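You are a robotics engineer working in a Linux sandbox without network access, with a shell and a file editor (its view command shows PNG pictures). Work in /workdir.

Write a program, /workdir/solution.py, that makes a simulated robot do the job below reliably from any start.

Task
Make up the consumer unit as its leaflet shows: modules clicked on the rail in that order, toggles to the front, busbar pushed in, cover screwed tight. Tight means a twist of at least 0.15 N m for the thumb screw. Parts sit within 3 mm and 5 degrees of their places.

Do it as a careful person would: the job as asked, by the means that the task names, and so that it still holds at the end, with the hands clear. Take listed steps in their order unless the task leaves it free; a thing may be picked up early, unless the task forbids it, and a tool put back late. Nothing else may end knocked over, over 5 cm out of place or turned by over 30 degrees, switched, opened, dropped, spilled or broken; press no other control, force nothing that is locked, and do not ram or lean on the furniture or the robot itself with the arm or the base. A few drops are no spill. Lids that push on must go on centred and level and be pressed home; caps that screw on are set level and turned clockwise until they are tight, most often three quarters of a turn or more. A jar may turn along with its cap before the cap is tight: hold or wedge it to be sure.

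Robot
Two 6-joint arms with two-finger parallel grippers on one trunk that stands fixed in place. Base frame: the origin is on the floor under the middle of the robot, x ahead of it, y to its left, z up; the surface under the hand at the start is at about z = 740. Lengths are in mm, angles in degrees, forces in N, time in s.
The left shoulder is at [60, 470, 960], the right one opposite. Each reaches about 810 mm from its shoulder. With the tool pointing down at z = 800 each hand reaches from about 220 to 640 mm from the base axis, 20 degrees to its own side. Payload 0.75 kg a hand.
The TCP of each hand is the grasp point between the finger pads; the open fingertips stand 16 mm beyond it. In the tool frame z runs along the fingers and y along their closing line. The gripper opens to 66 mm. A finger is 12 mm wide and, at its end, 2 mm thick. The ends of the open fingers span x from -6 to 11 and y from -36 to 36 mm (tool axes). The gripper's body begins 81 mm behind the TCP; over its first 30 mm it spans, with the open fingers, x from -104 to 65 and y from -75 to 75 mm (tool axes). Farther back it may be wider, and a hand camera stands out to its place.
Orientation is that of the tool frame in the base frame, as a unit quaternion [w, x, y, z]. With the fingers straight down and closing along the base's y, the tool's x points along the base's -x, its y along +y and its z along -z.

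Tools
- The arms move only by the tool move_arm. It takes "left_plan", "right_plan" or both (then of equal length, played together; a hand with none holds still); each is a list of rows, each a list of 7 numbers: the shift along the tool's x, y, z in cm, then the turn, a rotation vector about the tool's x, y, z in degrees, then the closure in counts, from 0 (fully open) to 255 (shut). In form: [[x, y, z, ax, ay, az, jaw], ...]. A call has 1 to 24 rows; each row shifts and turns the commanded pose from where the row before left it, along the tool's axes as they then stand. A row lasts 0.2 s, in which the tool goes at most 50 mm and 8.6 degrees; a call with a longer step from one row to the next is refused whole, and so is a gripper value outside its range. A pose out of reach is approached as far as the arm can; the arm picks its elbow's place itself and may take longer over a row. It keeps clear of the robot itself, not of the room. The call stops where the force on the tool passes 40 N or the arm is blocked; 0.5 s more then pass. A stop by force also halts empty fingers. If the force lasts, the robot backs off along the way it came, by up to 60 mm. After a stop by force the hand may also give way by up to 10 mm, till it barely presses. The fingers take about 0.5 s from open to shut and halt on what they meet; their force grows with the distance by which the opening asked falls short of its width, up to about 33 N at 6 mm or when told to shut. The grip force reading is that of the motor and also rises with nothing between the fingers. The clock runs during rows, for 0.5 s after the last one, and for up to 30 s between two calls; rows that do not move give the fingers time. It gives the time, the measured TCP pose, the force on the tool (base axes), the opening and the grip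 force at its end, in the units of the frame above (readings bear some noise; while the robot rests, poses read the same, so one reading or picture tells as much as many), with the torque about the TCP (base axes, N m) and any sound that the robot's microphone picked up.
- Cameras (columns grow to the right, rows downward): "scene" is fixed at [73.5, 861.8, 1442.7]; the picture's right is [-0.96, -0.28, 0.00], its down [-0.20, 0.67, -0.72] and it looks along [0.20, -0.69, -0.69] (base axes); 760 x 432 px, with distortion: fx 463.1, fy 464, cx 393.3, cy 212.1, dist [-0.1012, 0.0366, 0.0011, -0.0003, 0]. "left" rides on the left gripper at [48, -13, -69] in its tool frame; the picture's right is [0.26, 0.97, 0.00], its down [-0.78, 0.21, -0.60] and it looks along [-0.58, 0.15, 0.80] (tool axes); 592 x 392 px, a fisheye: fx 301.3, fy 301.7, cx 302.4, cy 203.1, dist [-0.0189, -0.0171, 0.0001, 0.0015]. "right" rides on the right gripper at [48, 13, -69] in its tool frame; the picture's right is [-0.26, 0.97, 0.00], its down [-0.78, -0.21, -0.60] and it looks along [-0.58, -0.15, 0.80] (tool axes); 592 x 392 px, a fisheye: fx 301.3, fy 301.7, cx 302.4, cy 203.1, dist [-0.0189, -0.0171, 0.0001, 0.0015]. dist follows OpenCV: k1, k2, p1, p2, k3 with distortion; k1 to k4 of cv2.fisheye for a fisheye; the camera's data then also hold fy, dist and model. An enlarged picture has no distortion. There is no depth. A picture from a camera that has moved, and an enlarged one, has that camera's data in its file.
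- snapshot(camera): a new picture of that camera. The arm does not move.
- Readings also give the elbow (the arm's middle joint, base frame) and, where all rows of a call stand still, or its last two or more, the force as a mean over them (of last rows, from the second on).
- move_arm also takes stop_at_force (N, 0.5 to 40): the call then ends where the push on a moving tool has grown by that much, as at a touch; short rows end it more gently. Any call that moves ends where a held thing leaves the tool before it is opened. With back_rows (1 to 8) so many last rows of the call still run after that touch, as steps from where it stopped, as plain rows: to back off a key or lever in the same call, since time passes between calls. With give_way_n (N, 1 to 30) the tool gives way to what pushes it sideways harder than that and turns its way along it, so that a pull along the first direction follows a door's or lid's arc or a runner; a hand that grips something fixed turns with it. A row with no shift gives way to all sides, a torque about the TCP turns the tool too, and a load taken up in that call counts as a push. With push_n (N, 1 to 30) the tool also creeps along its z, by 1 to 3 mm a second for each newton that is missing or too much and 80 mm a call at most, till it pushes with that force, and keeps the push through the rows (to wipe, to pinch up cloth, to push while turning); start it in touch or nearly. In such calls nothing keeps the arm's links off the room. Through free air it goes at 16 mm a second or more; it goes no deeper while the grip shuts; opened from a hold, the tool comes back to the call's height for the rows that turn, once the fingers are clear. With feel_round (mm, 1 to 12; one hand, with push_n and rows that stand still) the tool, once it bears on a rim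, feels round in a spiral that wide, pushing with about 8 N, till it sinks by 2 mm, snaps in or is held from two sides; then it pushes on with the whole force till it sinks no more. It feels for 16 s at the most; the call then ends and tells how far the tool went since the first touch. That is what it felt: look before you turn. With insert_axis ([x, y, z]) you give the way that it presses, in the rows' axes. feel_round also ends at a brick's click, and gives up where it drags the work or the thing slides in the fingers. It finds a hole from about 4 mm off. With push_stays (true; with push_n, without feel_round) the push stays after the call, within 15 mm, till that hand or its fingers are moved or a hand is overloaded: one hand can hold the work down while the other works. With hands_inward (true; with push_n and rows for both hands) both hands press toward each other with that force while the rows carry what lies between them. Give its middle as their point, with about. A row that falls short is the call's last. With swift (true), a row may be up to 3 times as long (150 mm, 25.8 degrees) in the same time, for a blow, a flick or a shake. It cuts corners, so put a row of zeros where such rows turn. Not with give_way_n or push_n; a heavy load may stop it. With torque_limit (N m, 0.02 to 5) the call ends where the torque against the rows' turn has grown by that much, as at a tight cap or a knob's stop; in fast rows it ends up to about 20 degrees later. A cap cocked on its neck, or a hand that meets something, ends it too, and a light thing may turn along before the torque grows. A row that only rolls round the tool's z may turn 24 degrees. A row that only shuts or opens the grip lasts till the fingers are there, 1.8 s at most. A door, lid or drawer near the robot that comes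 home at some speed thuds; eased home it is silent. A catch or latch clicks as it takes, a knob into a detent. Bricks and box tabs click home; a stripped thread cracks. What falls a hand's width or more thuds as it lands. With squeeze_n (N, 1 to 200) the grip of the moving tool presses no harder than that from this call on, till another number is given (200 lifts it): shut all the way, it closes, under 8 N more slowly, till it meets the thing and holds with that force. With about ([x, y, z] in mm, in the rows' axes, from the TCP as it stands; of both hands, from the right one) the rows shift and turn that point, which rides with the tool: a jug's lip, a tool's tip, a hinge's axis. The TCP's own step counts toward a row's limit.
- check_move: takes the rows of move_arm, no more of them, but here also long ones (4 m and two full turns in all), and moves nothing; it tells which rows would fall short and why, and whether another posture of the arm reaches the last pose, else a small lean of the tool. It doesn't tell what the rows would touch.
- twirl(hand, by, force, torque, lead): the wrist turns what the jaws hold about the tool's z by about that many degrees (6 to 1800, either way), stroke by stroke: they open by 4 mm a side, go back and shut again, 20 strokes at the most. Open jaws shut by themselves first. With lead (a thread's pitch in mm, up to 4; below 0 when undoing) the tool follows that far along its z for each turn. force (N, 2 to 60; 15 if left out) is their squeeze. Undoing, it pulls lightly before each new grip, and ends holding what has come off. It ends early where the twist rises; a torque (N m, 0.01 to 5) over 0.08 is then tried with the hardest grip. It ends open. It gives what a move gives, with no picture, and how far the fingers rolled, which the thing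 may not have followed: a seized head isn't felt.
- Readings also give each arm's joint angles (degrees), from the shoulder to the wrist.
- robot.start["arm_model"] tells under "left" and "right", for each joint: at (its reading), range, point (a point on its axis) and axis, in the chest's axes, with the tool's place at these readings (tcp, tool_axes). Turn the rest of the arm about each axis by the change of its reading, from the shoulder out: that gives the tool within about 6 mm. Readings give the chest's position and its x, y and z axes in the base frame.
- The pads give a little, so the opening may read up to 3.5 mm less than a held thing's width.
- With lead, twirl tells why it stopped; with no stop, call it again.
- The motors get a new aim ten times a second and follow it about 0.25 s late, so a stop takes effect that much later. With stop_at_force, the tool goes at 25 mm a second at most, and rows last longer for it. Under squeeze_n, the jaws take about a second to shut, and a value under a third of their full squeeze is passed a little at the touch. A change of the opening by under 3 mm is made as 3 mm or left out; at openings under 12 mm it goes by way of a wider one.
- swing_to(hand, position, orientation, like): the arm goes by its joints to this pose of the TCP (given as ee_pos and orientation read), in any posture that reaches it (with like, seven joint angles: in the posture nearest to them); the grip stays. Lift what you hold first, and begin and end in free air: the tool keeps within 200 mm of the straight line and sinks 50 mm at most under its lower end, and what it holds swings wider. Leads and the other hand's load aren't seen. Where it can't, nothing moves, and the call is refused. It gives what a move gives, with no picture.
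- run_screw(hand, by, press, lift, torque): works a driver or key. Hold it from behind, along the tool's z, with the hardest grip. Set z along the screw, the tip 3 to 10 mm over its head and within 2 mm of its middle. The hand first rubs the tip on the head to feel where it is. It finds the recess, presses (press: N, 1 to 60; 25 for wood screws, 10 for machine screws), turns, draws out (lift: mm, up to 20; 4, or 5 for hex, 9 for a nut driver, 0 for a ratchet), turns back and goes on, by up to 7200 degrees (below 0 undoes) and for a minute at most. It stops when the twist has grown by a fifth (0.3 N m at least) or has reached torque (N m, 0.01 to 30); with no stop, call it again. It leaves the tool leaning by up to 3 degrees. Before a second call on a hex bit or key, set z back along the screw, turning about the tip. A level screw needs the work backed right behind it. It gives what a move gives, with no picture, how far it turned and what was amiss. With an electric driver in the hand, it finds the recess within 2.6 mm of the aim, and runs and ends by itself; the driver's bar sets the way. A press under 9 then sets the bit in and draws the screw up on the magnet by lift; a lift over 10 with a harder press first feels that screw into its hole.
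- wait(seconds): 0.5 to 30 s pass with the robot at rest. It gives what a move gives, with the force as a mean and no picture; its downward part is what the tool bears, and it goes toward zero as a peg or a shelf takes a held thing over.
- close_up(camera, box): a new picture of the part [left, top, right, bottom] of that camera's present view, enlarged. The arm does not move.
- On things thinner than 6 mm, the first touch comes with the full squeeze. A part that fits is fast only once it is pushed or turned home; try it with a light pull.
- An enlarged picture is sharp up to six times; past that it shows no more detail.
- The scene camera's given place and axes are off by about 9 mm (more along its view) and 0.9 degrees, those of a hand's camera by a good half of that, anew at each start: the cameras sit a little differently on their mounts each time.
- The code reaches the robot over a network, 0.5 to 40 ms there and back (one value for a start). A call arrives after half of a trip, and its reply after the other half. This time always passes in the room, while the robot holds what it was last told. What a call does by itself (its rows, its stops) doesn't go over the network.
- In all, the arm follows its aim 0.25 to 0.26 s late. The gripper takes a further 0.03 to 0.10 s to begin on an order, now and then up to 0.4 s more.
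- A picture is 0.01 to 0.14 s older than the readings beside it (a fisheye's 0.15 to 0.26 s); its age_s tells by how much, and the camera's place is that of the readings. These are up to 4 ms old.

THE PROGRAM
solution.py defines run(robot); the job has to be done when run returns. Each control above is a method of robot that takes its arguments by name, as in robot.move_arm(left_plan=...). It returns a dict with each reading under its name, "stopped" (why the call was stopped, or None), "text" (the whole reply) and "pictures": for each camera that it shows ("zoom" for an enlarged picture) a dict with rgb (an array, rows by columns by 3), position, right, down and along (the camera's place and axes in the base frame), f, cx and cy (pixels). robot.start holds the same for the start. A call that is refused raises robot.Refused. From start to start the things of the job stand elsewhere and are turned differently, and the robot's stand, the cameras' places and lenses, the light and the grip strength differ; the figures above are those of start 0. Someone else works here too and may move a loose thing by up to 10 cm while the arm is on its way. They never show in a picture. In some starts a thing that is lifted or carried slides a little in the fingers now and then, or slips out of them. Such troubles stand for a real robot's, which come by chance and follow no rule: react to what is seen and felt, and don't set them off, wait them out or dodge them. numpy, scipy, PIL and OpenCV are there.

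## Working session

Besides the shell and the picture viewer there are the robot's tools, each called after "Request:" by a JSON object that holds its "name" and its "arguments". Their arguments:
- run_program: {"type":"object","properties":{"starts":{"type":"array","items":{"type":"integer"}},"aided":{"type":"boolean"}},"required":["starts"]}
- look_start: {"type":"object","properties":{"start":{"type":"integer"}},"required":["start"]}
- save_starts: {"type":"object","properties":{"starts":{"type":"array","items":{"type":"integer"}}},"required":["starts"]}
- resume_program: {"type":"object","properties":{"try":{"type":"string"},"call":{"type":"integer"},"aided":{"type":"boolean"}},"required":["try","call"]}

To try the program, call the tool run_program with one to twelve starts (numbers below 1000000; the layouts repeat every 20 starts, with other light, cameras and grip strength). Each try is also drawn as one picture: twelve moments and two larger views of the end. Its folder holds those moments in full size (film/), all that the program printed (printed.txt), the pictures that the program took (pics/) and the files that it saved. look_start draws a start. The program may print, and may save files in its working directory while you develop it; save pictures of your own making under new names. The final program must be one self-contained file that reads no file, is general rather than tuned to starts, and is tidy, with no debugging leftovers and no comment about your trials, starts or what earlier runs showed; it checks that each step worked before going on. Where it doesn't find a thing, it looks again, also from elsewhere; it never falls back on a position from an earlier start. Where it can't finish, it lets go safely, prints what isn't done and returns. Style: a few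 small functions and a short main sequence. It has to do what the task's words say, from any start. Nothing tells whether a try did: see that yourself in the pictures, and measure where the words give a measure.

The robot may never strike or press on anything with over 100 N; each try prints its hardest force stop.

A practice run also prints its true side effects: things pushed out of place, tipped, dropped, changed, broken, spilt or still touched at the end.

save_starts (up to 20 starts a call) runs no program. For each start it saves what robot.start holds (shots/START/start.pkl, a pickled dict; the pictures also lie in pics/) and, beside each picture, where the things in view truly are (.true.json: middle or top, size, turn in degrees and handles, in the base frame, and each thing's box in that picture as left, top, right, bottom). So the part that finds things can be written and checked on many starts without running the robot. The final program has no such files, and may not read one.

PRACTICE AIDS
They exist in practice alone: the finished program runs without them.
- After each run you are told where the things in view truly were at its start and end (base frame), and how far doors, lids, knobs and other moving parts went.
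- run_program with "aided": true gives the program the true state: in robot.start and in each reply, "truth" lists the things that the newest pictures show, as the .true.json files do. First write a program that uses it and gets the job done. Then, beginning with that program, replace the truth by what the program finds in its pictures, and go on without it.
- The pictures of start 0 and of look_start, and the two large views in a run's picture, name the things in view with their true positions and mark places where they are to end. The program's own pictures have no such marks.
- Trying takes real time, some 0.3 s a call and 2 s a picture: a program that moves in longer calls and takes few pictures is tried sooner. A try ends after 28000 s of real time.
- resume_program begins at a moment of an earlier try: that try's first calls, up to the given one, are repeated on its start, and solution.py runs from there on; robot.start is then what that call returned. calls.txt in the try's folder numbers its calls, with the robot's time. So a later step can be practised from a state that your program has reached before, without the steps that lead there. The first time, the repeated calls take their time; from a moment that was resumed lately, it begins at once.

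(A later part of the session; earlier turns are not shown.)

```bash
cd /workdir; cat src/job.py
```

```text
from bench import *


# ---------------------------------------------------------------- handling

WIDE = [110, 0, 490, 330]       # the part of a hand camera's view that shows the load and what is under it


class Seat:
    """A place for an arm's load, fixed to the unit or the board. Offsets are in the base's axes."""

    def __init__(self, bench, arm, base, place):
        self.bench, self.arm, self.base, self.place = bench, arm, base, place

    def tool(self, x=0.0, y=0.0, z=0.0):
        return self.base.pose @ shift(x, y, z) @ self.place @ inv(self.arm.grasp)

    def off(self):
        return gap(self.place, inv(self.base.pose) @ self.arm.pose @ self.arm.grasp)

    def look(self, spread=3):
        """Finds the load and the unit afresh."""
        arm, size = self.arm, self.arm.load.size
        view = arm.picture([0, 0, 592, 392] if size > 100 else WIDE)
        near = view if size > 30 else arm.look(apply(arm.pose @ arm.grasp, arm.load.corners))
        self.bench.check_load(arm, near, (1.5, 0.5, 1.5, 2 if size > 100 else 0.5, 1.5 if size > 30 else 3, 1))
        self.bench.refind(view, self.base, (spread, spread, 1.5, 0.3, 0.3, spread / 3))
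        dbg.log(' off', self.off())  # dev

    def approach(self, *offsets):
        """Brings the load over the seat and nearer, offset by offset, with a look at each."""
        self.arm.travel(self.tool(*offsets[0]), self.bench.level + CARRY)
        self.look(6)
        for offset in offsets[1:]:
            self.arm.go(self.tool(*offset), step=np.clip(offset[2] / 2, 3, 20))
            self.look()

    def bear(self, force, *offsets):
        """Takes the load through the offsets as far as it goes, bearing down with about that force. Gives its height."""
        self.arm.go(*[self.tool(*offset) for offset in offsets], step=2, force=[0, 0, -force])
        dbg.log(' bear', force, np.array(offsets[-1]), self.off(), self.arm.reading('wrist_force'), self.arm.sounds, self.arm.reply['t'])  # dev
        return self.off()[2]

    def press(self, force, x, y, slant=0.0):
        """Presses the load down where it is, toward an offset and with a slant toward the right."""
        self.arm.press(self.tool(x, y, self.off()[2]), self.base.pose[:3, :3] @ [slant, 0, -1] * force)
        dbg.log(' press', force, self.off(), self.arm.reading('wrist_force'), self.arm.sounds)  # dev

    def set_down(self):
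        """Lets the load down from just over the seat till it bears."""
        for z in 0, -3, -6, -9:
            if self.bear(3, (0, 0, z)) > z:
                return


def take(bench, arm, thing, grasp):
    """Looks at the thing afresh, grips it, lifts it and sees how it sits in the fingers."""
    bench.use(arm)
    floor, arm.span, arm.opening = bench.level + HOVER, grasp.span, grasp.opening
    thing.uses[arm.hand, grasp.pose.tobytes()] += 1
    arm.grip(grasp.opening, at_once=False)
    hover = arm.raised(backed_off(thing.pose @ grasp.pose, floor), floor)
    aside = arm.raised(hover @ shift(np.clip(apply(inv(grasp.pose), thing.corners)[:, 0].max() - 35, 0, 45)), floor)
    arm.travel(hover if np.isnan(arm.postures(aside)).any() else aside, floor + 10)
    tilt = 0.4 if np.abs(thing.pose[2, :3]).max() > 0.998 else 3
    spread = 6, 6, 1 + tilt, tilt, tilt, 3 if thing.size > 30 else 6
    bench.refind(arm.look(apply(thing.pose, thing.corners), 25), thing, spread, thing.echoes)
    T = thing.pose @ grasp.pose
    arm.go(arm.withdrawn(drawn_up(T, 30), floor), drawn_up(T, 26), step=20)
    for _ in range(3):
        bench.refine(arm, thing)
        T = thing.pose @ grasp.pose
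        arm.go(drawn_up(T, 20), drawn_up(T, 5), step=8)
        arm.settle(T, 1.3, 4)
        dbg.log('  settled', gap(T, arm.pose))  # dev
        arm.grip(0)
        if -3.5 < arm.width - grasp.span < 2.5:
            break
        dbg.log('  MISS', arm.width)  # dev
        arm.grip(max(grasp.opening, arm.width + 6))
        arm.go(drawn_up(T, 26), step=10)
        arm.grip(grasp.opening)
    else:
        raise Trouble(f'the fingers missed the {thing.name} part')
    miss = gap(np.eye(4), inv(T) @ arm.pose) * [1, 0, 1, 0, 1, 0]       # the pads centre and align what they grip
    arm.load, arm.grasp = thing, inv(grasp.pose @ nudge(np.eye(4), miss))
    arm.go(arm.raised(T, bench.level + CARRY), step=20)
    bench.check_load(arm, arm.look(apply(arm.pose @ arm.grasp, thing.corners)), (3, 0.7, 3, 4 if thing.size > 100 else 0.7, 3, 1))
    dbg.log('  grip vs plan', gap(grasp.pose, inv(arm.grasp)))  # dev


def let_go(bench, arm, opening=None):
    """Lets up, opens the fingers and draws them up."""
    arm.let_up()
    if arm.load:
        arm.load.pose = arm.load.let_go_at = arm.pose @ arm.grasp
        arm.load = None
    arm.grip(max(opening or arm.opening, arm.width + 6 * (arm.jaw == 255)))
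    rise = np.clip(bench.level + 220 - arm.pose[2, 3], 0, 30)
    arm.go(arm.withdrawn(drawn_up(arm.pose, rise), bench.level + HOVER), step=20)


def put_down(bench, arm, places=None, costs=None):
    """Sets the load down at the best of the places that its present grasp allows."""
    thing, relief = arm.load, bench.relief(arm.load)
    places, costs = free_places(thing, bench.board, relief) if places is None else (places, costs)
    costs = costs + grasp_costs(arm, thing, inv(arm.grasp), arm.opening, shift(z=3) @ places, relief)
    costs = costs + sum(6 * (norm(places[:, :3, 3] - point, axis=1) < 80) for point in bench.shunned)
    if np.isinf(costs.min(initial=np.inf)):
        raise Trouble(f'there is no room to put the {thing.name} part down')
    seat = Seat(bench, arm, bench.board, inv(bench.board.pose) @ places[costs.argmin()])
    dbg.log(' put down', dbg.pv(seat.place), costs.min())  # dev
    bench.shunned.append(places[costs.argmin(), :3, 3])
    arm.travel(seat.tool(z=16), bench.level + CARRY)
    arm.go(seat.tool(z=8), step=4)
    seat.set_down()
    let_go(bench, arm)
    bench.shunned.pop()
    thing.pose = rested(thing, thing.pose, bench.board)


def make_room(bench, thing, goal):
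    """Moves away a loose neighbour that keeps the hands from a thing."""
    def helps(gone):
        return plan_grasp(bench.arms, thing, goal, bench.board, Relief(bench.board, [t for t in bench.things(thing) if t not in gone]))

    middle = apply(thing.pose, thing.middle)
    apart = {other: norm(apply(other.pose, other.shape.P) - middle, axis=1).min() for other in bench.things(thing)[1:]}
    near = [other for other in apart if apart[other] < 170]
    for other in sorted(near if helps(near) else [], key=lambda other: (not helps([other]), apart[other])):
        plan = plan_grasp(bench.arms, other, None, bench.board, bench.relief(other))
        if plan:
            arm, grasp, (places, costs) = plan
            dbg.log('ROOM', other.name, arm.hand, dbg.pv(other.pose), 'tool z', (other.pose @ grasp.pose)[:3, 2], grasp[1:])  # dev
            take(bench, arm, other, grasp)
            return put_down(bench, arm, places, costs + (230 - norm(places[:, :3, 3] - middle, axis=1)).clip(0) / 5)
    raise Trouble(f'no way to grip the {thing.name} part was found')


def fetch(bench, name, place):
    """Gets a thing into the left hand, gripped so that it can go to a place in the unit; gives that seat."""
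    left, thing = bench.left, bench.left.load or bench.pick(name)
    for _ in range(8):
        goal, relief = bench.unit.pose @ place, bench.relief(thing)
        if left.load:
            costs = grasp_costs(left, thing, inv(left.grasp), left.opening, goal @ thing.twins, relief, False)
            ahead = apply(place @ thing.twins @ inv(left.grasp), [(0, 0, 85)])[:, 0, :2]      # for the camera's sake, over the unit
            costs += norm((np.abs(ahead) - [125, 95]).clip(0), axis=1) / 5
            return Seat(bench, left, bench.unit, place @ thing.twins[costs.argmin()])
        plan, bench.last_grasp = plan_grasp(bench.arms, thing, goal, bench.board, relief), False
        if not plan:
            make_room(bench, thing, goal)
            continue
        arm, grasp, onward = plan
        dbg.log('TAKE', thing.name, arm.hand, dbg.pv(thing.pose), 'tool z', (thing.pose @ grasp.pose)[:3, 2], grasp[1:], 't', bench.working.reply['t'])  # dev
        take(bench, arm, thing, grasp)
        if onward:
            put_down(bench, arm, *onward)
        bench.last_grasp = not onward
    raise Trouble(f'the {name} part could not be brought into the left hand')


# ---------------------------------------------------------------- the steps

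MODULES = [('red', -81), ('black', -45), ('blue', -18), ('yellow', 0), ('blue', 18),
           ('green', 36), ('yellow', 54), ('green', 72), ('blank', 90)]
BUSBAR_X, BUSBAR_Y = 18, -33


def rub_in(seat, upper, lower):
    """Brings a module down a little behind its seat, clear of the ribs, at the upper and then at the lower sideways
    offset; works it to and fro till its feet drop over the rail, and presses it till it clicks."""
    arm, rail = seat.arm, seat.bench.rail
    arm.go(seat.tool(upper, 2.2, 25), step=3)
    arm.go(seat.tool(upper, 2.2, 12), step=4)
    seat.look()
    seat.bear(3, (lower, 2.2, 10), (lower, 2.2, 2))
    for lead in 2, 3.5, 5, 3:
        _, y, z = seat.off()[:3]
        if not arm.clicked and (3 if abs(y - rail) < 0.7 else 2) < z < 9:
            seat.bear(3, (lower, rail + lead * np.sign(rail - y), 2))
    for force in range(8, 25, 4):
        if not arm.clicked and seat.off()[2] < 9:
            seat.press(force, lower, rail, -0.15)


def click_on(bench, name, x):
    """Clicks a module on the rail, guided by its left neighbour or, for the first, by the rail's end stop."""
    seat = fetch(bench, name, shift(x, RAIL_Y, SEAT_Z))
    arm = seat.arm
    seat.approach((5, 0, 88), (4, 2, 28))
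    arm.sounds = ''
    try:
        for aim in -1.5, -2.8, -0.5, -1.5:
            rub_in(seat, *((0.5, aim + 1) if x == MODULES[0][1] else (aim, aim)))
            if arm.clicked:
                break
            arm.go(seat.tool(*seat.off()[:2], 28), step=6)
            seat.look()
    except Trouble:
        if not arm.clicked:
            raise
    if not arm.clicked:
        raise Trouble(f'the {name} module did not click')
    bench.rail = (bench.rail + np.clip(seat.off()[1], -2.5, 1)) / 2
    bench.fitted(arm.load, seat.place)
    let_go(bench, arm)


def lay_busbar(bench, aside):
    """Lays the busbar on the ribs, with its teeth before the modules' terminals."""
    seat = fetch(bench, 'busbar', shift(BUSBAR_X + aside, -52, RIB_TOP))
    seat.approach((0, 0, 72), (0, 0, 34), (0, 0, 13))
    for within in np.linspace(1.1, 1.9, 5):
        seat.arm.settle(seat.tool(z=6), 0.8, 5)
        seat.bear(2, (0, 0, 0))
        seat.look()
        if (np.abs(seat.off()) < [within, 4, 5, 5, 3, 2]).all():
            return let_go(bench, seat.arm, 21)
        seat.arm.go(seat.tool(z=14), step=6)
    raise Trouble('the busbar would not lie straight')


def push_busbar(bench):
    """Lays the busbar on the ribs and pushes it in with the fingertips, working it sideways where its teeth catch."""
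    arm, unit, bar, aside = bench.left, bench.unit, bench.pick('busbar'), 0.0
    home = shift(BUSBAR_X, BUSBAR_Y, RIB_TOP)

    def off():
        return gap(home, inv(unit.pose) @ bar.pose)

    def ready():
        return (np.abs(off() + [0, 12, 0, 0, 0, 0]) < [2.7 if off()[1] < -13 else 7, 16, 7, 10, 5, 5]).all()

    def tips(y, z=36, x=0.0):
        return unit.pose @ shift(BUSBAR_X + x, BUSBAR_Y + y - 7, z) @ down((0, 0, 0), -90, -15) @ shift(-7.35, 0, -16.4)

    def look(echoes=()):
        view = arm.picture(WIDE)
        bench.refind(view, unit, (3, 3, 1.5, 0.3, 0.3, 1))
        bench.refind(view, bar, (4, 4, 1, 1, 1, 2), echoes)
        dbg.log(' bar', off())  # dev

    def push(force, y, x=0.0):
        """Pushes the bar toward y; it is taken to be where the fingertips get to."""
        arm.go(tips(y, x=x), step=2, force=force * unit.pose[:3, 1])
        reached = gap(tips(0), arm.pose)[:3] @ unit.pose[:3, 1]
        bar.pose = unit.pose @ shift(off()[0], min(max(reached, off()[1]), 0)) @ home
        dbg.log(' push', force, y, x, 'reached %.1f' % reached, arm.reading('wrist_force'))  # dev

    for _ in range(4):
        if arm.load or not ready():
            lay_busbar(bench, aside)
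        bench.use(arm)
        arm.grip(44, at_once=False)
        arm.travel(tips(-28, 70), bench.level + HOVER)
        look(bar.echoes if off()[1] < -13 else ())      # once its teeth are hidden, a fit off by one would look as good
        if ready():
            break
        aside = np.clip(aside - 0.6 * off()[0], -2, 2)
    for force, within in (8, 1.8), (14, 2.2), (20, 2.6):
        if not ready():
            break
        side = -np.sign(off()[0])
        arm.go(tips(off()[1] - 8, 42), step=8)
        arm.settle(tips(off()[1] - 5), 1.5, 4)
        push(2, -4)
        for wag in 9, -9:
            if off()[1] < -8:
                push(5, -6, wag * side)
        push(force, min(0, off()[1] + 6))
        arm.go(tips(off()[1] - 12, 38), tips(-28, 70), step=10)
        look()
        if (np.abs(off()) < [4, within, 3.5, 6, 4, 3]).all():
            return bench.fitted(bar, home)
    raise Trouble('the busbar did not go in')


def put_cover_on(bench):
    """Lowers the cover, held by one handle, over the modules' noses onto the unit's walls."""
    seat = fetch(bench, 'cover', shift(z=WALL_TOP))
    arm, thing = seat.arm, seat.arm.load
    seat.approach((0, 0, 85), (0, 0, 50), (0, 0, 32))
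    for wag in 4, 6, 8, 4, 6, 8:
        arm.settle(seat.tool(z=24), 1.0, 4)
        seat.look()
        arm.settle(seat.tool(z=22), 1.0, 4)
        seat.bear(0, (0, 0, 12))
        for x, y in (0, -wag), (0, wag), (-wag, 0), (wag, 0):
            if seat.off()[2] > 14:
                seat.bear(0, (x, y, 12), (0, 0, 12))
        seat.bear(0, (0, 0, 6))
        seat.look()
        if seat.off()[2] < 11:
            break
        arm.go(seat.tool(*seat.off()[:2], 32), step=6)
        seat.look()
    else:
        raise Trouble('the cover would not go down')
    arm.settle(seat.tool(z=4), 1.0, 3)
    seat.bear(2, (0, 0, -2))
    let_go(bench, arm, 18)
    thing.pose = bench.unit.pose @ seat.place
    bench.refind(arm.picture([0, 0, 592, 392]), thing, (3, 3, 3, 1, 1, 1))
    off = gap(seat.place, inv(bench.unit.pose) @ thing.pose)
    dbg.log(' cover', off)  # dev
    if (np.abs(off) > [6, 6, 9, 4, 4, 3]).any():
        raise Trouble('the cover does not sit right')
    bench.unit.shape, bench.unit.pose = bench.unit.shape.solids(), levelled(thing.pose, bench.level)
    bench.fitted(thing, seat.place)


def over_post(bench, at, yaw, z):
    """The left hand pointing down with its fingertips z over the cover; yaw counts from the middle of its roll."""
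    bearing = np.degrees(np.arctan2(*(at - bench.left.chain.points[0])[1::-1]))
    return down([*at[:2], bench.unit.pose[2, 3] + WALL_TOP + COVER_TOP + z], bearing + yaw) @ shift(z=-16.4)


def find_post(bench, x):
    """Looks down through the cover's hole at x and notes where the post under it has its bore."""
    arm, unit, hole = bench.left, bench.unit, shift(x, POST_Y, WALL_TOP + COVER_TOP)
    bench.use(arm)
    arm.grip(44, at_once=False)
    arm.travel(over_post(bench, (unit.pose @ hole)[:3, 3], 0, 50) @ shift(-25), bench.level + HOVER + 10)
    bench.refind(arm.picture(WIDE), unit, (3, 3, 1.5, 0.3, 0.3, 1))
    view = arm.look([(unit.pose @ hole)[:3, 3]])
    bench.posts[x] = [x, POST_Y] + bore_offset(view, unit.pose @ hole)
    dbg.log(' bore', *bore_offset.note, dbg.show(view, [(unit.shape, unit.pose)], 'bore'))  # dev


def stand_screw(bench, x):
    """Stands a screw in the post at x. That it is in the bore shows by how far it sinks below the cover's top;
    before each further try, that top is felt for."""
    if not bench.left.load:
        find_post(bench, x)
    seat = fetch(bench, 'screw', shift(*bench.posts[x], POST_TOP - 3))
    arm, top = seat.arm, 6.5
    seat.approach((0, 0, 43), (0, 0, 19))
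    for aim in (0, 0), (0, 0), (0, 1.6), (-1.6, 0), (0, -1.6), (1.6, 0):
        arm.go(seat.tool(*aim, 12), step=4)
        arm.settle(seat.tool(*aim, top + 4), 0.7, 6)
        dbg.log(' settled', seat.off())  # dev
        sunk = top - seat.bear(2, (*aim, top - 7))
        if 3.4 < sunk < 4.6:
            sunk = top - seat.bear(2, (*seat.off()[:2], top - 8))
        dbg.log(' sunk %.1f' % sunk)  # dev
        if sunk > 4.5:
            return let_go(bench, arm, 32)
        arm.go(seat.tool(*seat.off()[:2], 13), seat.tool(0, 11, 11), step=4)
        top = np.clip(seat.bear(1, (0, 11, 3.5)), 4.5, 8.5)
        arm.go(seat.tool(0, 11, 19), seat.tool(0, 0, 19), step=6)
        seat.look()
    raise Trouble('the screw did not go into its post')


def turn_screw(bench, knob, x, strokes):
    """Turns the screw in the post at x down, stroke by stroke, with a grip that slips before the thread
    would strip. Tells whether it is tight, by the twist of the last two strokes."""
    arm, unit = bench.left, bench.unit

    def tool(yaw, z=6.5):
        return over_post(bench, knob.pose[:3, 3], yaw, z)

    def look():
        bench.refind(arm.picture(WIDE), unit, (3, 3, 1.5, 0.3, 0.3, 1))
        knob.pose = unit.pose @ shift(x, POST_Y, POST_TOP - 5)
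        bench.refind(arm.look(apply(knob.pose, knob.corners)), knob, (1, 1, 3, 1, 1, 1))
        dbg.log(' knob', dbg.pv(inv(unit.pose) @ knob.pose))  # dev
        if not stands_in(bench, knob, x):
            raise Trouble('the screw does not stand in its post')
        return (inv(unit.pose) @ knob.pose)[2, 3]

    bench.use(arm)
    arm.opening = 34
    arm.grip(34, at_once=False)
    arm.travel(tool(0, 42), bench.level + HOVER + 10)
    look()
    arm.go(tool(0), step=8)
    twist = 0
    for _ in range(strokes):
        arm.roll(arm.q[5] + arm.lead[5] - 105)
        arm.settle(tool(105), 1.8, 2)
        arm.let_up()
        arm.grip(0)
        if abs(arm.width - 22) > 3:
            raise Trouble('the fingers missed the screw')
        before, twist = twist, arm.roll(205, torque_limit=0.2)
        dbg.log(' stroke %.3f' % twist, arm.q[5].round(), arm.width, arm.reply['stopped'], arm.sounds)  # dev
        if twist > 0.1 or arm.reply['stopped']:
            twist = np.mean([arm.roll(8) for _ in range(5)][1:])
            dbg.log('  twist %.3f' % twist)  # dev
        arm.let_up()
        arm.grip(34)
        tight = twist > 0.15 and before + twist > 2 * 0.19
        if tight:
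            break
    arm.go(tool(np.clip(arm.q[5], -105, 105), 42), step=15)
    return tight and look() < POST_TOP - 6


def stands_in(bench, knob, x):
    return knob.pose[2, 2] > 0.98 and norm(apply(inv(bench.unit.pose), knob.pose[:3, 3]) - [x, POST_Y, POST_TOP - 5]) < 7


def start_screw(bench, x):
    """Stands a screw in the post at x and turns it till its thread holds it."""
    knob = bench.left.load or bench.pick('screw')
    if bench.left.load or not stands_in(bench, knob, x):
        stand_screw(bench, x)
    turn_screw(bench, knob, x, 2)
    bench.loose.remove(knob)
    bench.screws[x] = knob


def tighten_screw(bench, x):
    if not turn_screw(bench, bench.screws[x], x, 16):
        raise Trouble('the screw did not get tight')


# ---------------------------------------------------------------- the job

def recover(bench, afresh):
    """Draws the working hand back. A load is put down unless it can be kept for another try. What is missing is
    sought round where it was; where that fails or a fresh start is called for, all things are found again."""
    arm = bench.working or bench.left
    arm.let_up()
    if arm.load and arm.width < arm.span - 5:
        arm.load.lost = True
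    if not arm.load or arm.load.lost:
        let_go(bench, arm)
    else:
        arm.go(arm.raised(shift(z=10) @ arm.pose, bench.level + CARRY), step=10)
        if bench.last_grasp and not bench.unit.lost and (not afresh or arm.load.stands):
            return
        put_down(bench, arm)
    if bench.missing() and not (afresh or bench.unit.lost):
        bench.look_round(arm)
    if afresh or bench.missing():
        bench.survey()


def attempt(bench, step, *arguments):
    """Does a step; after trouble, tidies up and tries it again."""
    for tries in range(9):
        try:
            if tries:
                recover(bench, afresh=tries % 2 == 0)
            return step(bench, *arguments)
        except (Trouble, bench.left.robot.Refused) as trouble:
            print(f'Trouble: {trouble}.')
            dbg.log('TROUBLE', trouble, bench.working.reply['t'])  # dev
    raise Trouble('there was too much trouble')


def clear_away(bench):
    """Puts down what is still held and takes both hands out of the way."""
    for arm, pose in (bench.right, bench.PARKED['right']), (bench.left, down((330, 60, 1060), 0)):
        try:
            if arm.load:
                put_down(bench, arm)
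            arm.travel(pose, 880)
        except (Trouble, arm.robot.Refused) as trouble:
            print(f'Trouble: {trouble}.')


def plan_of_work():
    return [('find the parts', Bench.survey),
            *[(f'click the {name} module on', click_on, name, x) for name, x in MODULES],
            ('push the busbar in', push_busbar), ('put the cover on', put_cover_on),
            ('start the right screw', start_screw, POST_X), ('start the left screw', start_screw, -POST_X),
            ('tighten the left screw', tighten_screw, -POST_X), ('tighten the right screw', tighten_screw, POST_X)]


def run(robot):
    bench = Bench(robot, [cover(), *(module(name) for name, _ in MODULES), busbar(), screw(), screw()])
    work = plan_of_work()
    try:
        while work:
            attempt(bench, *work[0][1:])
            work.pop(0)
    except Trouble:
        print('Not done:', '; '.join(what for what, *_ in work) + '.')
    clear_away(bench)
```

```bash
cd /workdir; cat src/bench.py
```

```text
from plan import *
import dbg  # dev


# ---------------------------------------------------------------- what is known of the bench

class Bench:
    """The two arms, and the things with the places where they were last seen."""
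    PARKED = {'left': down((280, 520, 1050), 0), 'right': down((280, -380, 1050), 0)}
    SIGHTS = [(-300, 10), (-170, 50), (-20, 130), (120, 120), (200, 0), (270, 110), (340, -20), (420, 80)]     # from the unit

    def __init__(self, robot, loose):
        self.arms = self.left, self.right = Arm(robot, 'left'), Arm(robot, 'right')
        self.board, self.unit, self.loose = Thing('board', board_shape()), Thing('unit', unit_shape()), loose
        self.level, self.working, self.rng = TABLE + BOARD_HEIGHT, None, np.random.default_rng(0)
        self.last_grasp = False         # whether the left hand's load is gripped fit to go to its place
        self.shunned = []               # points where putting something down has failed
        self.rail = -0.8                # how far behind their seats the modules seem to be as they click
        self.posts, self.screws = {}, {}        # by their x: where the posts' bores are, and the screws that are in them

    def things(self, but=None):
        for arm in self.arms:
            if arm.load:
                arm.load.pose = arm.pose @ arm.grasp
        return [t for t in (self.unit, *self.loose, *self.screws.values()) if t is not but and (t is self.unit or not t.lost)]

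    def missing(self):
        return [t for t in (self.unit, *self.loose) if t.lost]

    def blockers(self, but):
        return [(stand_shape(), np.eye(4)), *((t.shape, t.pose) for t in self.things(but))]

    def relief(self, but):
        return Relief(self.board, self.things(but))

    def pick(self, name):
        """The loose thing of that name; of two alike, the one on the unit, or else the upright one or the one farther back."""
        def rank(thing):
            x, y, _ = apply(inv(self.unit.pose) @ thing.pose, thing.middle)
            return abs(x) < 125 and abs(y) < 95, thing.pose[2, 2] > 0.9, y

        alike = [t for t in self.loose if t.name == name and not t.lost]
        if not alike:
            raise Trouble(f'no {name} part was found')
        return max(alike, key=rank)

    def fitted(self, thing, place):
        """From now on the thing is part of the unit."""
        self.loose.remove(thing)
        self.unit.shape.join(thing.shape, place[:3, 3])

    def use(self, arm):
        """Gets the other arm out of this one's way."""
        other = self.right if arm is self.left else self.left
        if self.working is not arm:
            other.travel(self.PARKED[other.hand], 880)
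        self.working = arm

    def find_unit(self, arm):
        """Looks along the bench till the unit shows."""
        for y in 240, 120, 380, 0, 500, 240, -100:
            target = np.array([370, y, self.level])
            for view in overview(arm, target, self.rng):
                T, score = spot(view, self.unit, target)
                dbg.log('spot', y, '%.2f' % score, dbg.pv(T), dbg.keep('first', arm, view))  # dev
                if score > 0.8:
                    return levelled(T, self.level)
        raise Trouble('the unit was not found')

    def calibrate(self, arm):
        """Finds the camera's mount and the joints' offsets by looking at the fingers and the unit."""
        unit, seen = self.unit, arm.sightings
        self.use(arm)
        for _ in range(3):
            if measure_fingers(arm) > 0.8:
                break
            arm.go(shift(z=15) @ arm.pose @ turn(z=40))
        for _ in range(3):
            unit.pose = unit.pose if self.left.sightings else self.find_unit(arm)
            for pose in varied_outlooks(arm, unit.pose[:3, 3], self.rng):
                arm.go(pose)
                view = arm.look(apply(unit.pose, unit.corners), 25 if len(seen) < 2 else 12)
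                T, score = best_fit(view, unit.shape, unit.pose, (12, 12, 8, 2, 2, 3) if seen else (15, 15, 15, 3, 3, 5), tries=30)
                T, score = (T, score) if score > 0.82 else spot(view, unit, unit.pose[:3, 3])
                dbg.log('cal', arm.hand, arm.q.round(), 'score %.2f' % score, gap(unit.pose, T), dbg.keep('cal', arm, view))  # dev
                if score > 0.78:
                    seen.append((arm.q - arm.PLAY * arm.side, inv(arm.pose) @ T))
                    unit.pose, worst = solve_offsets(self.arms, unit.pose)
                    dbg.log('offsets', self.left.offset, self.right.offset, 'worst %.1f' % worst, 'unit', dbg.pv(unit.pose))  # dev
                    if worst > 4.5:
                        seen.clear()
            if len(seen) >= 4:
                self.level = unit.pose[2, 3]
                return
        self.left.sightings, self.right.sightings = [], []
        raise Trouble(f'the {arm.hand} arm could not be calibrated')

    def survey(self):
        """Finds all things afresh; while any is missing, looks again from elsewhere."""
        for arm in self.arms:
            if len(arm.sightings) < 4:
                self.calibrate(arm)
        views = {arm: [] for arm in self.arms}
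        for thing in self.unit, *self.loose:
            thing.lost = True
        for again in range(3):
            for arm in sorted(self.arms, key=lambda arm: arm is not self.working):
                targets = apply(self.unit.pose, np.c_[self.SIGHTS + again * self.rng.uniform(-40, 40, (8, 2)), np.zeros(8)])
                for target in targets[(targets[:, 1] > 40) == (arm is self.left)][::1 if arm is self.left else -1]:
                    self.use(arm)
                    arm.grip(66, at_once=False)
                    views[arm] += overview(arm, target, self.rng)
                    dbg.keep('s', arm, views[arm][-1])  # dev
            self.search([group for group in views.values() if group], again == 2)
            if not self.missing():
                return

    def look_round(self, arm):
        """Seeks the missing things in three views of where the last of them was."""
        arm.grip(66, at_once=False)
        spots = [apply(thing.pose, thing.middle) for thing in self.missing() if thing.pose is not None]
        views = [view for spot_ in spots[-1:] for aside in ((-45, 0), (25, 45), (25, -45))
                 for view in overview(arm, np.r_[spot_[:2] + aside, self.level], self.rng)]
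        if views:
            self.search([views], False)

    def search(self, groups, everywhere):
        """Places the missing things where the views show them at rest: in all views together, then in each arm's own. What is
        still missing is sought as it may lie after a fall, round where it was or everywhere. Doubtful fits come last."""
        area, views, fits = apply(self.unit.pose, box_corners((-540, -200, 0), (540, 230, 0)))[:, :2], sum(groups, []), []
        if self.board.pose is None:
            self.find_board(views, area)
        for group in [views] + groups * (len(groups) > 1):
            if self.missing():
                self.match(self.missing(), EdgeMaps(group, area.min(0), area.max(0), 2.0), False, fits, views)
        for thing in [t for t in self.missing() if t is not self.unit]:
            near = [apply(T, thing.middle)[:2] + side for T in (thing.pose, thing.let_go_at) if T is not None for side in (-110, 110)]
            near = np.array(near) if near and not everywhere else area
            self.match([thing], EdgeMaps(views, near.min(0), near.max(0), 2.0), True, fits, views)
        self.accept(fits, 0, views)

    def match(self, things, maps, tumbled, fits, views):
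        """Adds fits of the things at their former poses and at the maps' best ones, first a few; accepts the good ones."""
        hunches, group = {}, [view for view, *_ in maps.views]
        covered = tumbled and all(t.name == 'screw' for t in self.loose)
        levels = [self.level, self.level + WALL_TOP + COVER_TOP][:1 + covered]
        for depth, least in (3, 0.8), (15, 0.72), *[(25, 0.72)] * tumbled:
            for shape, thing in {thing.shape: thing for thing in things if thing.lost}.items():
                alike = [t for t in things if t.lost and t.shape is shape]
                if shape not in hunches:
                    swept = [T for poses in zip(*(maps.sweep(thing, level, tumbled) for level in levels)) for T in poses
                             if thing is self.unit or not (self.buried(thing, T) if tumbled else overlaps(thing, T, [self.unit]))]
                    hunches[shape] = iter([t.pose for t in alike if t.pose is not None] + swept)
                for pose in islice((T for T in hunches[shape] if not self.barred(thing, T)), depth + len(alike)):
                    for T, score, seen in (confirm(group, thing, T, self.blockers(thing)) for T in lookalikes(thing, pose)):
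                        if score > (0.8 if tumbled and thing.name not in HUES else 0.72):
                            fits.append((score - 0.08 * (T[2, 2] < 0.99), shape, T, seen))
                self.accept(fits, least, views)

    def accept(self, fits, least, views):
        """Places missing things by the fits that score over the least, best first; of two alike, the one that was nearer."""
        for score, shape, T, seen in sorted((fit for fit in fits if fit[0] > least), key=lambda fit: -fit[0]):
            for thing in sorted(self.missing(), key=lambda t: t.pose is not None and norm(gap(t.pose, T)[:3])):
                if thing.shape is shape and not self.barred(thing, T) and voted_name(seen, thing, self.blockers(thing)) == thing.name:
                    self.place(thing, T, views)
                    dbg.log('found', thing.name, least, '%.2f' % score, dbg.pv(thing.pose))  # dev
                    break

    def buried(self, thing, T):
        """Whether a small thing at T would have its middle in what is fixed to the unit."""
        middle, boxes = apply(inv(self.unit.pose) @ T, thing.middle), self.unit.shape.boxes
        return thing.size < 70 and ((middle > boxes[:, 0] - 0.5) & (middle < boxes[:, 1] + 0.5)).all(1).any()

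    def barred(self, thing, T):
        """Whether the thing can't be at T: another is there, or it would have to stand without a hole to stand in."""
        holes = np.r_[apply(self.board.pose, [(75, 115, 0), (128, 115, 0)]), apply(self.unit.pose, [(-POST_X, POST_Y, 0), (POST_X, POST_Y, 0)])]
        unheld = thing.stands and T[2, 2] > 0.9 and norm(holes[:, :2] - T[:2, 3], axis=1).min() > 14
        return unheld or overlaps(thing, T, [t for t in self.things(thing) if t is not self.unit])

    def place(self, thing, T, views):
        """Notes where a thing was found. The blank's two ends differ only by a hole; unless that shows, it faces as before.
        The busbar's top looks like its bottom; its ends point as they did when it left the hand."""
        if thing.name == 'busbar' and thing.let_go_at is not None and T[:3, 0] @ thing.let_go_at[:3, 0] < 0:
            T = T @ rolled(y=180)
        if thing.name == 'blank':
            former = self.board.pose if thing.pose is None else thing.pose
            if hole_votes(views, thing, T, self.blockers(thing)) + 0.5 * T[:3, 1] @ former[:3, 1] < 0:
                T = T @ turn(z=180)
        in_unit = thing is not self.unit and overlaps(thing, T, [self.unit])
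        thing.pose, thing.lost = T if in_unit else rested(thing, T, self.board), False

    def find_board(self, views, area):
        poses = EdgeMaps(views, area.min(0), area.max(0), 5.0).sweep(self.board, self.level)[:3]
        poses = [T for pose in poses for T in lookalikes(self.board, pose) if T[:3, 0] @ self.unit.pose[:3, 0] > 0.7]
        sights = [(view, self.board.shape) for view in views]
        fits = [fit(sights, T, leeway(T, (8, 8, 0.01, 0.01, 0.01, 1)), (12, 8, 5), self.blockers(None))
                for T in (*poses, self.unit.pose @ shift(y=30))]
        dbg.log('board', [(round(s, 2), dbg.pv(inv(self.unit.pose) @ T)[[0, 1, 5]]) for T, s in fits])  # dev
        self.board.pose = max(fits, key=lambda r: r[1])[0]

    def refind(self, view, thing, spread, echoes=()):
        """Corrects a thing's pose by a picture, trying the given echoes of it too."""
        others, spreads = self.blockers(thing), [spread, np.multiply(spread, (4, 4, 1, 1, 1, 3)), (7, 7, 3, 8, 8, 4)]
        T, spreads = (levelled(thing.pose, self.level), spreads[:2]) if thing is self.unit else (thing.pose, spreads)
        T, score = track(view, thing, T, spreads, None, others, echoes)
        dbg.log('  refind', thing.name, '%.2f' % score, gap(thing.pose, T), dbg.show(view, [(thing.shape, T)], thing.name, others))  # dev
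        if score < 0.55 or norm(gap(thing.pose, T)[:3]) > 14 and name_of(view, thing, T, others) not in (thing.name, None):
            thing.lost = True
            raise Trouble(f'the {thing.name} part is not where it was')
        thing.pose, thing.lost = T, False

    def refine(self, arm, thing):
        """Corrects a thing's pose by a picture from close by, if that shows it clearly."""
        view, others = arm.look(apply(thing.pose, thing.corners)), self.blockers(thing)
        T, score = best_fit(view, thing.shape, thing.pose, (2.5, 2.5, 2.5, 0.7, 0.7, 1.5), None, 8, others)
        dbg.log('  refine', thing.name, '%.2f' % score, gap(thing.pose, T), dbg.show(view, [(thing.shape, T)], 'near', others))  # dev
        if score > 0.72:
            thing.pose = T

    def check_load(self, arm, view, spread):
        """Finds how the load sits in the fingers."""
        thing, spreads = arm.load, [spread, np.multiply(spread, (3, 1, 3, 2, 6, 2))]
        T, score = track(view, thing, arm.pose @ arm.grasp, spreads, arm.pose @ shift(z=10), self.blockers(thing))
        dbg.log('  held', thing.name, '%.2f' % score, gap(arm.grasp, inv(arm.pose) @ T), 'w', arm.width, dbg.show(view, [(thing.shape, T)], 'held', self.blockers(thing)))  # dev
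        if score < 0.45:
            raise Trouble(f'the {thing.name} part has slid in the fingers')
        arm.grasp = inv(arm.pose) @ T


def track(view, thing, T, spreads, frame, others, echoes=()):
    """The best fit near T within the first of the spreads or, while that is poor, within the next.
    The farther off another fit lies and the fewer edges it shows, the better it has to be."""
    best = best_fit(view, thing.shape, T, spreads[0], frame, 12, others)
    for spread in spreads[1:]:
        if best[1] < 0.72:
            G, score = best_fit(view, thing.shape, T, spread, frame, 30, others)
            margin = 0.02 + 0.004 * norm(gap(T, G)[:3]) + 3 / (visible(view, thing.shape, G, others).sum() + 1)
            best = (G, score) if score > best[1] + margin else best
    echoes = [best_fit(view, thing.shape, best[0] @ echo, spreads[0], frame, 1, others) for echo in echoes]
    return max([best, *((G, score - 0.03) for G, score in echoes)], key=lambda r: r[1])
```

```bash
cd /workdir; cat src/detect.py src/plan.py
```

```text
from calib import *


# ---------------------------------------------------------------- finding things

class EdgeMaps:
    """The edges of several views, laid on level planes over a patch of the bench and sorted by bearing."""
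    BINS, RIM = 12, 90

    def __init__(self, views, low, high, cell):
        self.low, self.cell, self.planes = np.array(low, float), cell, {}
        self.size = np.int32((high - self.low) / cell) + 1
        self.views = [(view, *self.outline(view)) for view in views]

    @staticmethod
    def outline(view):
        """The view's mask of what the hand leaves free, and rays to its edges and a step along them."""
        def rays(uv):
            return np.c_[(uv - view.centre) / view.f, np.ones(len(uv))] @ view.pose[:3, :3].T

        h, w = view.img.shape[:2]
        grid = np.stack(np.meshgrid(np.arange(4, w, 8), np.arange(4, h, 8)), -1)
        free = view.shows(view.pose[:3, 3] + 200 * rays(grid.reshape(-1, 2))).reshape(grid.shape[:2])
        free = cv2.resize(cv2.erode(np.float32(free), np.ones((3, 3))), (w, h))
        slope = np.stack([cv2.Sobel(view.img, cv2.CV_32F, 1 - k, k) / 4 for k in (0, 1)], -1)
        slope = np.take_along_axis(slope, norm(slope, axis=3).argmax(2)[..., None, None], 2)[:, :, 0]
        v, u = np.nonzero(cv2.Canny(np.int16(1000 * slope[..., 0]), np.int16(1000 * slope[..., 1]), 35, 50, L2gradient=True) * (free > 0.5))
        size, along = norm(slope[v, u], axis=1), unit_vector(slope[v, u])[:, ::-1] * [1, -1]
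        order = np.argsort(size)
        return free, rays(np.c_[u, v])[order], rays(np.c_[u, v] + along)[order], (size ** 2 / (size ** 2 + 0.08 ** 2))[order]

    def plane(self, z):
        """By bearing and cell, from 0 to 4: how well the views agree on an edge at this height."""
        if z not in self.planes:
            w, h = self.size + 2 * self.RIM
            origin = self.low - self.RIM * self.cell
            total, cover = np.zeros((self.BINS, h, w), np.float32), np.zeros((h, w), np.float32)
            for view, free, at, ahead, strength in self.views:
                eye = view.pose[:3, 3]
                a, b = ((eye + r * ((z - eye[2]) / r[:, 2:].clip(None, -0.2)) - [*origin, 0]) / self.cell for r in (at, ahead))
                ok = ((a[:, :2] > 0) & (a[:, :2] < [w - 1, h - 1])).all(1) & (at[:, 2] < -0.2)
                bearing = np.arctan2(*(b - a)[ok, 1::-1].T) / np.pi * self.BINS
                marks = np.zeros_like(total)
                for k in np.floor(bearing), np.ceil(bearing):
                    marks[np.int32(k) % self.BINS, np.int32(a[ok, 1] + 0.5), np.int32(a[ok, 0] + 0.5)] = strength[ok]
                total += [cv2.dilate(m, np.ones((3, 3))) for m in marks]
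                K = np.array([[view.f, 0, view.centre[0]], [0, view.f, view.centre[1]], [0, 0, 1]])
                H = K @ view.pose[:3, :3].T @ np.c_[np.eye(3, 2) * self.cell, [*origin, z] - eye]
                cover += cv2.warpPerspective(free, H, (int(w), int(h)), flags=cv2.WARP_INVERSE_MAP)
            total /= cover.clip(1)
            self.planes[z] = np.uint8((total - 0.6 * cv2.blur(total.mean(0), (5, 5))).clip(0, 0.8) * 5 + 0.5)
        return self.planes[z]

    def sweep(self, thing, level, tumbled=False):
        """The poses of the thing on a level, best first by the edges that they meet."""
        (w, h), shape = self.size, thing.shape
        best, which, poses = np.zeros((h, w), np.float32), np.zeros((h, w), int), []
        for rest in thing.attitudes(tumbled):
            rest = shift(*-apply(rest, thing.middle)[:2], level) @ rest
            P, D = apply(rest, shape.P), shape.D @ rest[:3, :3].T
            seen = np.flatnonzero(shape.seen_from(apply(inv(rest), [0, 0, level + 350])) & (np.abs(D[:, 2]) < 0.75))
            bearings = unit_vector(D[seen, :2])
            share = np.cumsum(1 / (np.abs(bearings @ bearings.T) > 0.9).sum(1) ** tumbled)
            seen = seen[np.searchsorted(share, np.linspace(0, share[-1], 60))]
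            planes = [self.plane(z) for z in 2 * self.cell * np.round(P[seen, 2] / (2 * self.cell))]
            for yaw in np.linspace(0, 360, 2 * int(1.6 * norm(P[seen, :2], axis=1).max() / self.cell + 6), endpoint=False):
                cells = np.int32(apply(turn(z=yaw), P[seen])[:, :2] / self.cell + self.RIM + 0.5)
                bins = np.int32(np.round((np.degrees(np.arctan2(D[seen, 1], D[seen, 0])) + yaw) / 180 * self.BINS)) % self.BINS
                total = np.zeros((h, w), np.uint8)
                for plane, k, (i, j) in zip(planes, bins, cells):
                    total += plane[k, j:j + h, i:i + w]
                better = total > best
                best[better], which[better] = total[better], len(poses)
                poses.append(turn(z=yaw) @ rest)
        rank = best + cv2.GaussianBlur(best, (0, 0), 1) / 240
        j, i = np.nonzero(rank == cv2.dilate(rank, np.ones((7, 7))))
        order = np.argsort(-rank[j, i])[:400]
        return [shift(*(self.low + self.cell * np.array([i, j]))) @ poses[which[j, i]] for j, i in zip(j[order], i[order])]


def lookalikes(thing, T):
    """A pose and those that may be taken for it: turned half round and, for the busbar, rolled over or off by a tooth."""
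    frames = [T @ shift(*thing.middle), shift(*apply(T, thing.middle))][:1 if T[2, 2] > 0.99 else 2]
    poses = [T, *(F @ turn(z=180) @ inv(F) @ T for F in frames)]
    if thing.name == 'busbar':
        poses += [T @ rolled(a) for a in (90, 180, 270)]
        poses = [G @ rolled(y=180 * (G[2, 2] < 0)) for G in poses if G[2, 1] > -0.7]
    return [G @ echo for G in poses for echo in (np.eye(4), *thing.echoes)]


def spot(view, thing, near):
    """The best fit of a large thing within 250 mm of a point, in a view whose pose is only roughly known."""
    poses = EdgeMaps([view], near[:2] - 250, near[:2] + 250, 3.0).sweep(thing, near[2])[:3]
    return max((best_fit(view, thing.shape, T, (5, 5, 10, 3, 3, 2), tries=8) for pose in poses for T in lookalikes(thing, pose)),
               key=lambda r: r[1])


def confirm(views, thing, T, others):
    """Fits the thing near T in the views that show it. Gives its pose, its score and, best first, each view with its own fit."""
    hull = apply(T, thing.corners)
    views = sorted(views, key=lambda view: norm(view.pose[:2, 3] - T[:2, 3]) / 1000 - view.shows(hull).mean())[:3]
    sights = [(view, thing.shape) for view in views if view.shows(hull).mean() > 0.45]
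    if not sights:
        return T, 0.0, []
    for _ in range(3):
        before, frame = T, shift(*apply(T, thing.middle))
        T, score = fit(sights, T, leeway(T, (3, 3, 2, 5, 5, 5), frame), (8, 5, 3), others)
        if score < 0.5 or norm(gap(before, T)[3:]) < 3:
            break
    fits = [fit([sight], T, leeway(T, (2, 2, 1, 0.5, 0.5, 1), frame), (4, 3), others) for sight in sights]
    fits = sorted(zip(fits, sights), key=lambda r: -r[0][1])
    scores = [score for (_, score), _ in fits]
    return T, (scores[0] + sum(scores)) / (len(scores) + 1), [(view, G) for (G, _), (view, _) in fits]


HUES = {'red': (2, -1, -1), 'yellow': (3, 2, -5), 'green': (-1, 2, -1), 'blue': (-1, 0, 1)}
SHADES = {'screw': (box_corners((-4, -4, 20), (4, 4, 24)), -2.0, -0.4),
          'busbar': ([(x, 0, 10) for x in range(-56, 57, 16)], -0.9, -0.15),
          'blank': ([(0, y, 62) for y in (-15, -5, 5, 15)] + [(0, y, 42) for y in (-34, 34)], -0.35, 1.0)}


def in_shade(view, thing, T, others):
    """Whether a colourless thing at T shows as the grey that it should be, against the picture's white."""
    if thing.name not in SHADES:
        return True
    points, darkest, brightest = SHADES[thing.name]
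    P = apply(T, points)[view.shows(apply(T, points), others)]
    if 2 * len(P) < len(points):
        return False
    shade = np.median(view.sample(view.project(P)[None])[0], 0) - np.percentile(view.img[::8, ::8], 99, (0, 1))
    return darkest < shade.mean() < brightest and np.ptp(shade) < 0.27


def name_of(view, thing, T, others):
    """What a thing of this shape at T is, if the view tells: modules go by their toggles' colours."""
    if thing.name not in (*HUES, 'black', 'blank'):
        return thing.name
    half, _, top = thing.corners[-1]
    xs = (half - 5) * unit_vector(apply(inv(T), view.pose[:3, 3]))[0] + np.array([-1.5, 0, 1.5])
    toggle = apply(T, list(product(xs, [-12.4, -11.4, -10.4, *[11.4, 12.4, 13.4] * (thing.name == 'blank')], [top - 4])))
    body = apply(T, list(product(xs, np.linspace(10, 21, 6), [NOSE_TOP - 2])))
    if not view.shows(np.r_[toggle, body], others).all():
        return None
    toggle, body = (view.sample(view.project(P)[None])[0] for P in (toggle, body))
    tint = toggle.mean(0) - np.percentile(body, 85, axis=0)
    name_of.tint = tint  # dev
    hues = unit_vector(np.array(list(HUES.values()))) @ tint
    if hues.max() > 0.13 - 0.1 * min(tint.mean(), 0):
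        return list(HUES)[hues.argmax()]
    return 'black' if tint.mean() < -0.4 else 'blank'


def voted_name(seen, thing, others):
    """The name that most of the views give, or else the first of them."""
    names = [name_of(view, thing, T, others) for view, T in seen if in_shade(view, thing, T, others)]
    return max(filter(None, names), key=names.count, default=None)


def hole_votes(views, blank, near, others):
    """How many more views tell that the blank has its terminal's hole at its front than at its back."""
    votes = 0
    for view in views:
        T, score = fit([(view, blank.shape)], near, leeway(near, (3, 3, 1, 0.5, 0.5, 1)), (8, 5, 3), others)
        slant = unit_vector(apply(inv(T), view.pose[:3, 3]))[1]
        P = apply(T, list(product((-7, -2, 2, 7), [np.sign(slant) * 41], (21, 23, 25))))
        if score > 0.8 and abs(slant) > 0.27 and view.shows(P, others).all():
            contrast = view.sample(view.project(P)[None]).reshape(4, -1).mean(1) @ [0.5, -0.5, -0.5, 0.5]
            votes += np.sign(slant) * (int(contrast < 0.01) - int(contrast > 0.07))
    return votes


def bore_offset(view, T):
    """How far a post's dark bore lies from the middle of the cover's hole at about T; zero where it does not show clearly."""
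    grid = np.array(list(product(np.arange(-3.6, 3.7, 0.2), repeat=2)))
    round_ = np.array([(np.cos(a), np.sin(a)) for a in np.radians(np.arange(0, 360, 10))])

    def rims(middles, r, z):
        outer, inner = (apply(T, np.insert(middles[:, None] + (r + d) * round_, 2, z, axis=2)) for d in (0.25, -0.25))
        return (view.sample(view.project(outer)) - view.sample(view.project(inner))).mean(2)

    hole, eye = grid[rims(grid, 4.6, 0).clip(-0.1, 0.15).sum(1).argmax()], apply(inv(T), view.pose[:3, 3])
    showing = norm(grid[:, None] + 2.7 * round_ + 4 * eye[:2] / eye[2], axis=2) < 4.2
    scores = ((rims(hole + grid, 2.7, -4).clip(-0.1, 0.3) - 0.03) * showing).sum(1)
    bore_offset.note = hole, grid[scores.argmax()], scores.max()  # dev
    return grid[scores.argmax()] * (scores.max() > 3.2)


def overlaps(thing, T, others):
    """Whether the thing at T would stand in the room of one of the others."""
    core = apply(T, thing.middle + np.r_[0.6 * (thing.corners - thing.middle), [[0, 0, 0]]])
    return any(((P > other.corners[0] - 1) & (P < other.corners[-1] + 1)).all(1).any()
               for other in others for P in [apply(inv(other.pose), core)])


def rested(thing, T, board):
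    """The pose with the thing set level if it nearly is, and set on the board or the table if it nearly is."""
    def ground(P):
        return board.pose[2, 3] - BOARD_HEIGHT * (np.abs(apply(inv(board.pose), P)) > board.corners[-1] + 3)[..., :2].any(-1)

    middle, P = shift(*apply(T, thing.middle)), apply(T, thing.shape.P)
    height = (P[:, 2] - ground(P)).min()
    for rest in *thing.rests, *thing.stands:
        up = (T @ inv(rest))[:3, 2]
        if up[2] > np.cos(np.radians(20 if thing.name == 'screw' else 5)):
            T = middle @ swing(up, [0, 0, 1]) @ inv(middle) @ T
            height = (T @ inv(rest))[2, 3] - ground(middle[:3, 3])
    return shift(z=-height * (height < 8)) @ T
from detect import *


# ---------------------------------------------------------------- planning grasps and regrasps

CARRY, HOVER, REGRASP = 102, 90, 10         # heights over the board for loads and fingertips; the cost of a regrasp


class Relief:
    """The heights of all that stands on the bench, widened by a margin."""
    CELL, ORIGIN = 2.0, np.array([0, -800])

    def __init__(self, board, things):
        self.level = board.pose[2, 3]
        xy = np.stack(np.meshgrid(np.arange(450), np.arange(900)), -1) * self.CELL + self.ORIGIN
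        behind = (xy - board.pose[:2, 3]) @ board.pose[:2, 1] - 185
        self.heights = np.float32(self.level - BOARD_HEIGHT + 1.4 * behind.clip(0))      # the table and the leaflet
        self.heights[xy[..., 0] < STAND_X] = self.level + 90                            # the robot's stand
        for thing in board, *things:
            for low, high in *thing.shape.boxes, thing.corners[[0, -1]] * [1, 1, 0.05]:
                P, mask = apply(thing.pose, box_corners(low, high)), np.zeros(self.heights.shape, np.uint8)
                cv2.fillConvexPoly(mask, cv2.convexHull(np.int32(np.round((P[:, :2] - self.ORIGIN) / self.CELL))), 1)
                mask, up = mask > 0, thing.pose[2, :3]
                to_faces = np.where(up > 0, high, low) - apply(inv(thing.pose), np.insert(xy[mask], 2, 0, axis=1))
                top = (to_faces[:, np.abs(up) > 0.1] / up[np.abs(up) > 0.1]).min(1)
                self.heights[mask] = np.maximum(self.heights[mask], top)
        self.maps = np.array([cv2.dilate(self.heights, np.ones((n, n))) for n in (3, 9)])

    def under(self, P, wide=False):
        ij = np.int32((P[..., :2] - self.ORIGIN) / self.CELL + 0.5).clip(0, np.array(self.heights.shape[::-1]) - 1)
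        return self.maps[np.int8(wide), ij[..., 1], ij[..., 0]]


def backed_off(T, floor):
    """Tool poses drawn back along the fingers till their tips are above the floor."""
    T, fall = T.copy(), np.maximum(-T[..., 2, 2], 0.6)
    T[..., :3, 3] -= T[..., :3, 2] * np.maximum((floor - T[..., 2, 3]) / fall + 16.4, 30)[..., None]
    return T


def grasp_costs(arm, thing, G, opening, poses, relief, fingers=True):
    """How awkward the grasp G is with the thing at each of the poses; infinite where it can't be made.
    Without fingers, only the rest of the hand has to keep clear."""
    T, cost = poses @ G, np.full(len(poses), np.inf)
    which = np.flatnonzero(T[:, 2, 2] < -0.35)
    lifted = T[which]
    lifted[:, 2, 3] += relief.level + CARRY - apply(poses[which], thing.corners)[..., 2].min(1)
    q = np.array([arm.postures(P) for P in (T[which], lifted, backed_off(T[which], relief.level + HOVER))])
    q, which = q[:, np.isfinite(q).all((0, 2))], which[np.isfinite(q).all((0, 2))]
    points = hand_points(opening)[fingers | (hand_points(opening)[:, 2] < -30)]
    P, need = apply(T[which], points), np.interp(points[:, 2], [-81, 0], [10, 1.5])
    strain = np.maximum.reduce([36 - q[..., 2], 25 - q[..., 4], np.abs(q[..., 3]) - 70, np.abs(q[..., 5]) - 155, 0 * q[..., 0]])
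    awkward = np.polyval([1 / 15, 1 / 5, 0], strain.max(0).clip(0, 16)) + np.abs(q[0, :, 3::2]).sum(1) / 500
    awkward += 1.5 * (P[..., 2] - relief.under(P, wide=True) < need).any(1) + 40 * (T[which, 2, 2] + 0.56).clip(0)
    cost[which] = np.where((P[..., 2] - relief.under(P, points[:, 2] < -60) < need).any(1), np.inf, awkward)
    return cost


def free_places(thing, board, relief):
    """Poses in which the thing can be put down on the board or just beside it, and how cramped each is."""
    grid = np.array([board.pose @ shift(x, y) for x in range(-400, 521, 20) for y in range(-133, 140, 10)])
    grid[:, 2, 3] = relief.under(grid[:, :3, 3])
    grid = grid[grid[:, 2, 3] < relief.level + 1]
    places, costs = [], []
    for rest, cost in [*zip(thing.rests, (0, 2, 2)), *((stand, 60) for stand in thing.stands)]:
        low, high = apply(rest, thing.corners).min(0), apply(rest, thing.corners).max(0)
        middle, half = (low + high) / 2 * [1, 1, 0], (high - low) / 2 + 3
        foot = np.array(list(product(*(np.linspace(-h, h, int(h / 6) + 2) for h in half[:2]), [0])))
        for yaw in range(0, 360, 30):
            P = apply(grid @ turn(z=yaw), foot)
            flat = (np.abs(relief.under(P) - P[..., 2]) < 1).all(1)
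            P = P[flat]
            places.append(grid[flat] @ turn(z=yaw) @ shift(*-middle) @ rest)
            cramp = 1.5 * (relief.under(P, wide=True) > P[..., 2] + 1).any(1) + 3 * (P[..., 0] < STAND_X + 25).any(1)
            costs.append(cramp + 2 * (P[:, 0, 2] < relief.level - 1) + cost)
    return np.concatenate(places), np.concatenate(costs)


def plan_grasp(arms, thing, goal, board, relief):
    """The best next grasp toward having the thing in the first arm's hand, fit to go to the goal; with no
    goal, toward having it elsewhere. Gives the arm, the grasp and, unless that is the last one, places to
    put it down with their costs. Gives None where there is no way."""
    ways = list(product(arms, thing.grasps))

    def costs(poses):
        return np.array([grasp_costs(arm, thing, g.pose, g.opening, poses, relief) + g.cost for arm, g in ways])

    def last_cost(arm, g):
        if arm is not arms[0] or not g.final:
            return np.inf
        return 0 if goal is None else grasp_costs(arm, thing, g.pose, g.opening, goal @ thing.twins, relief, False).min()

    now, last = costs(thing.pose @ thing.twins), np.array([last_cost(*way) for way in ways])
    worn = np.array([4 * thing.uses[arm.hand, g.pose.tobytes()] for arm, g in ways])
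    here, onward = now.min(1) + worn, np.full(len(ways), np.inf)
    direct = onward if goal is None else last
    if REGRASP < (here + direct).min() and here.min() < np.inf:
        places, cramp = free_places(thing, board, relief)
        there = costs(shift(z=-0.7) @ places) + (worn * np.isinf(last))[:, None]
        for _ in range(3):
            worth = (there + np.minimum(last, onward)[:, None]).min(0) + cramp + REGRASP
            onward = (there + worth).min(1, initial=np.inf)
    total = here + np.minimum(direct, onward)
    best = total.argmin()
    if np.isinf(total[best]):
        return None
    thing.pose = thing.pose @ thing.twins[now[best].argmin()]
    return *ways[best], None if direct[best] <= onward[best] else (places, worth)
```

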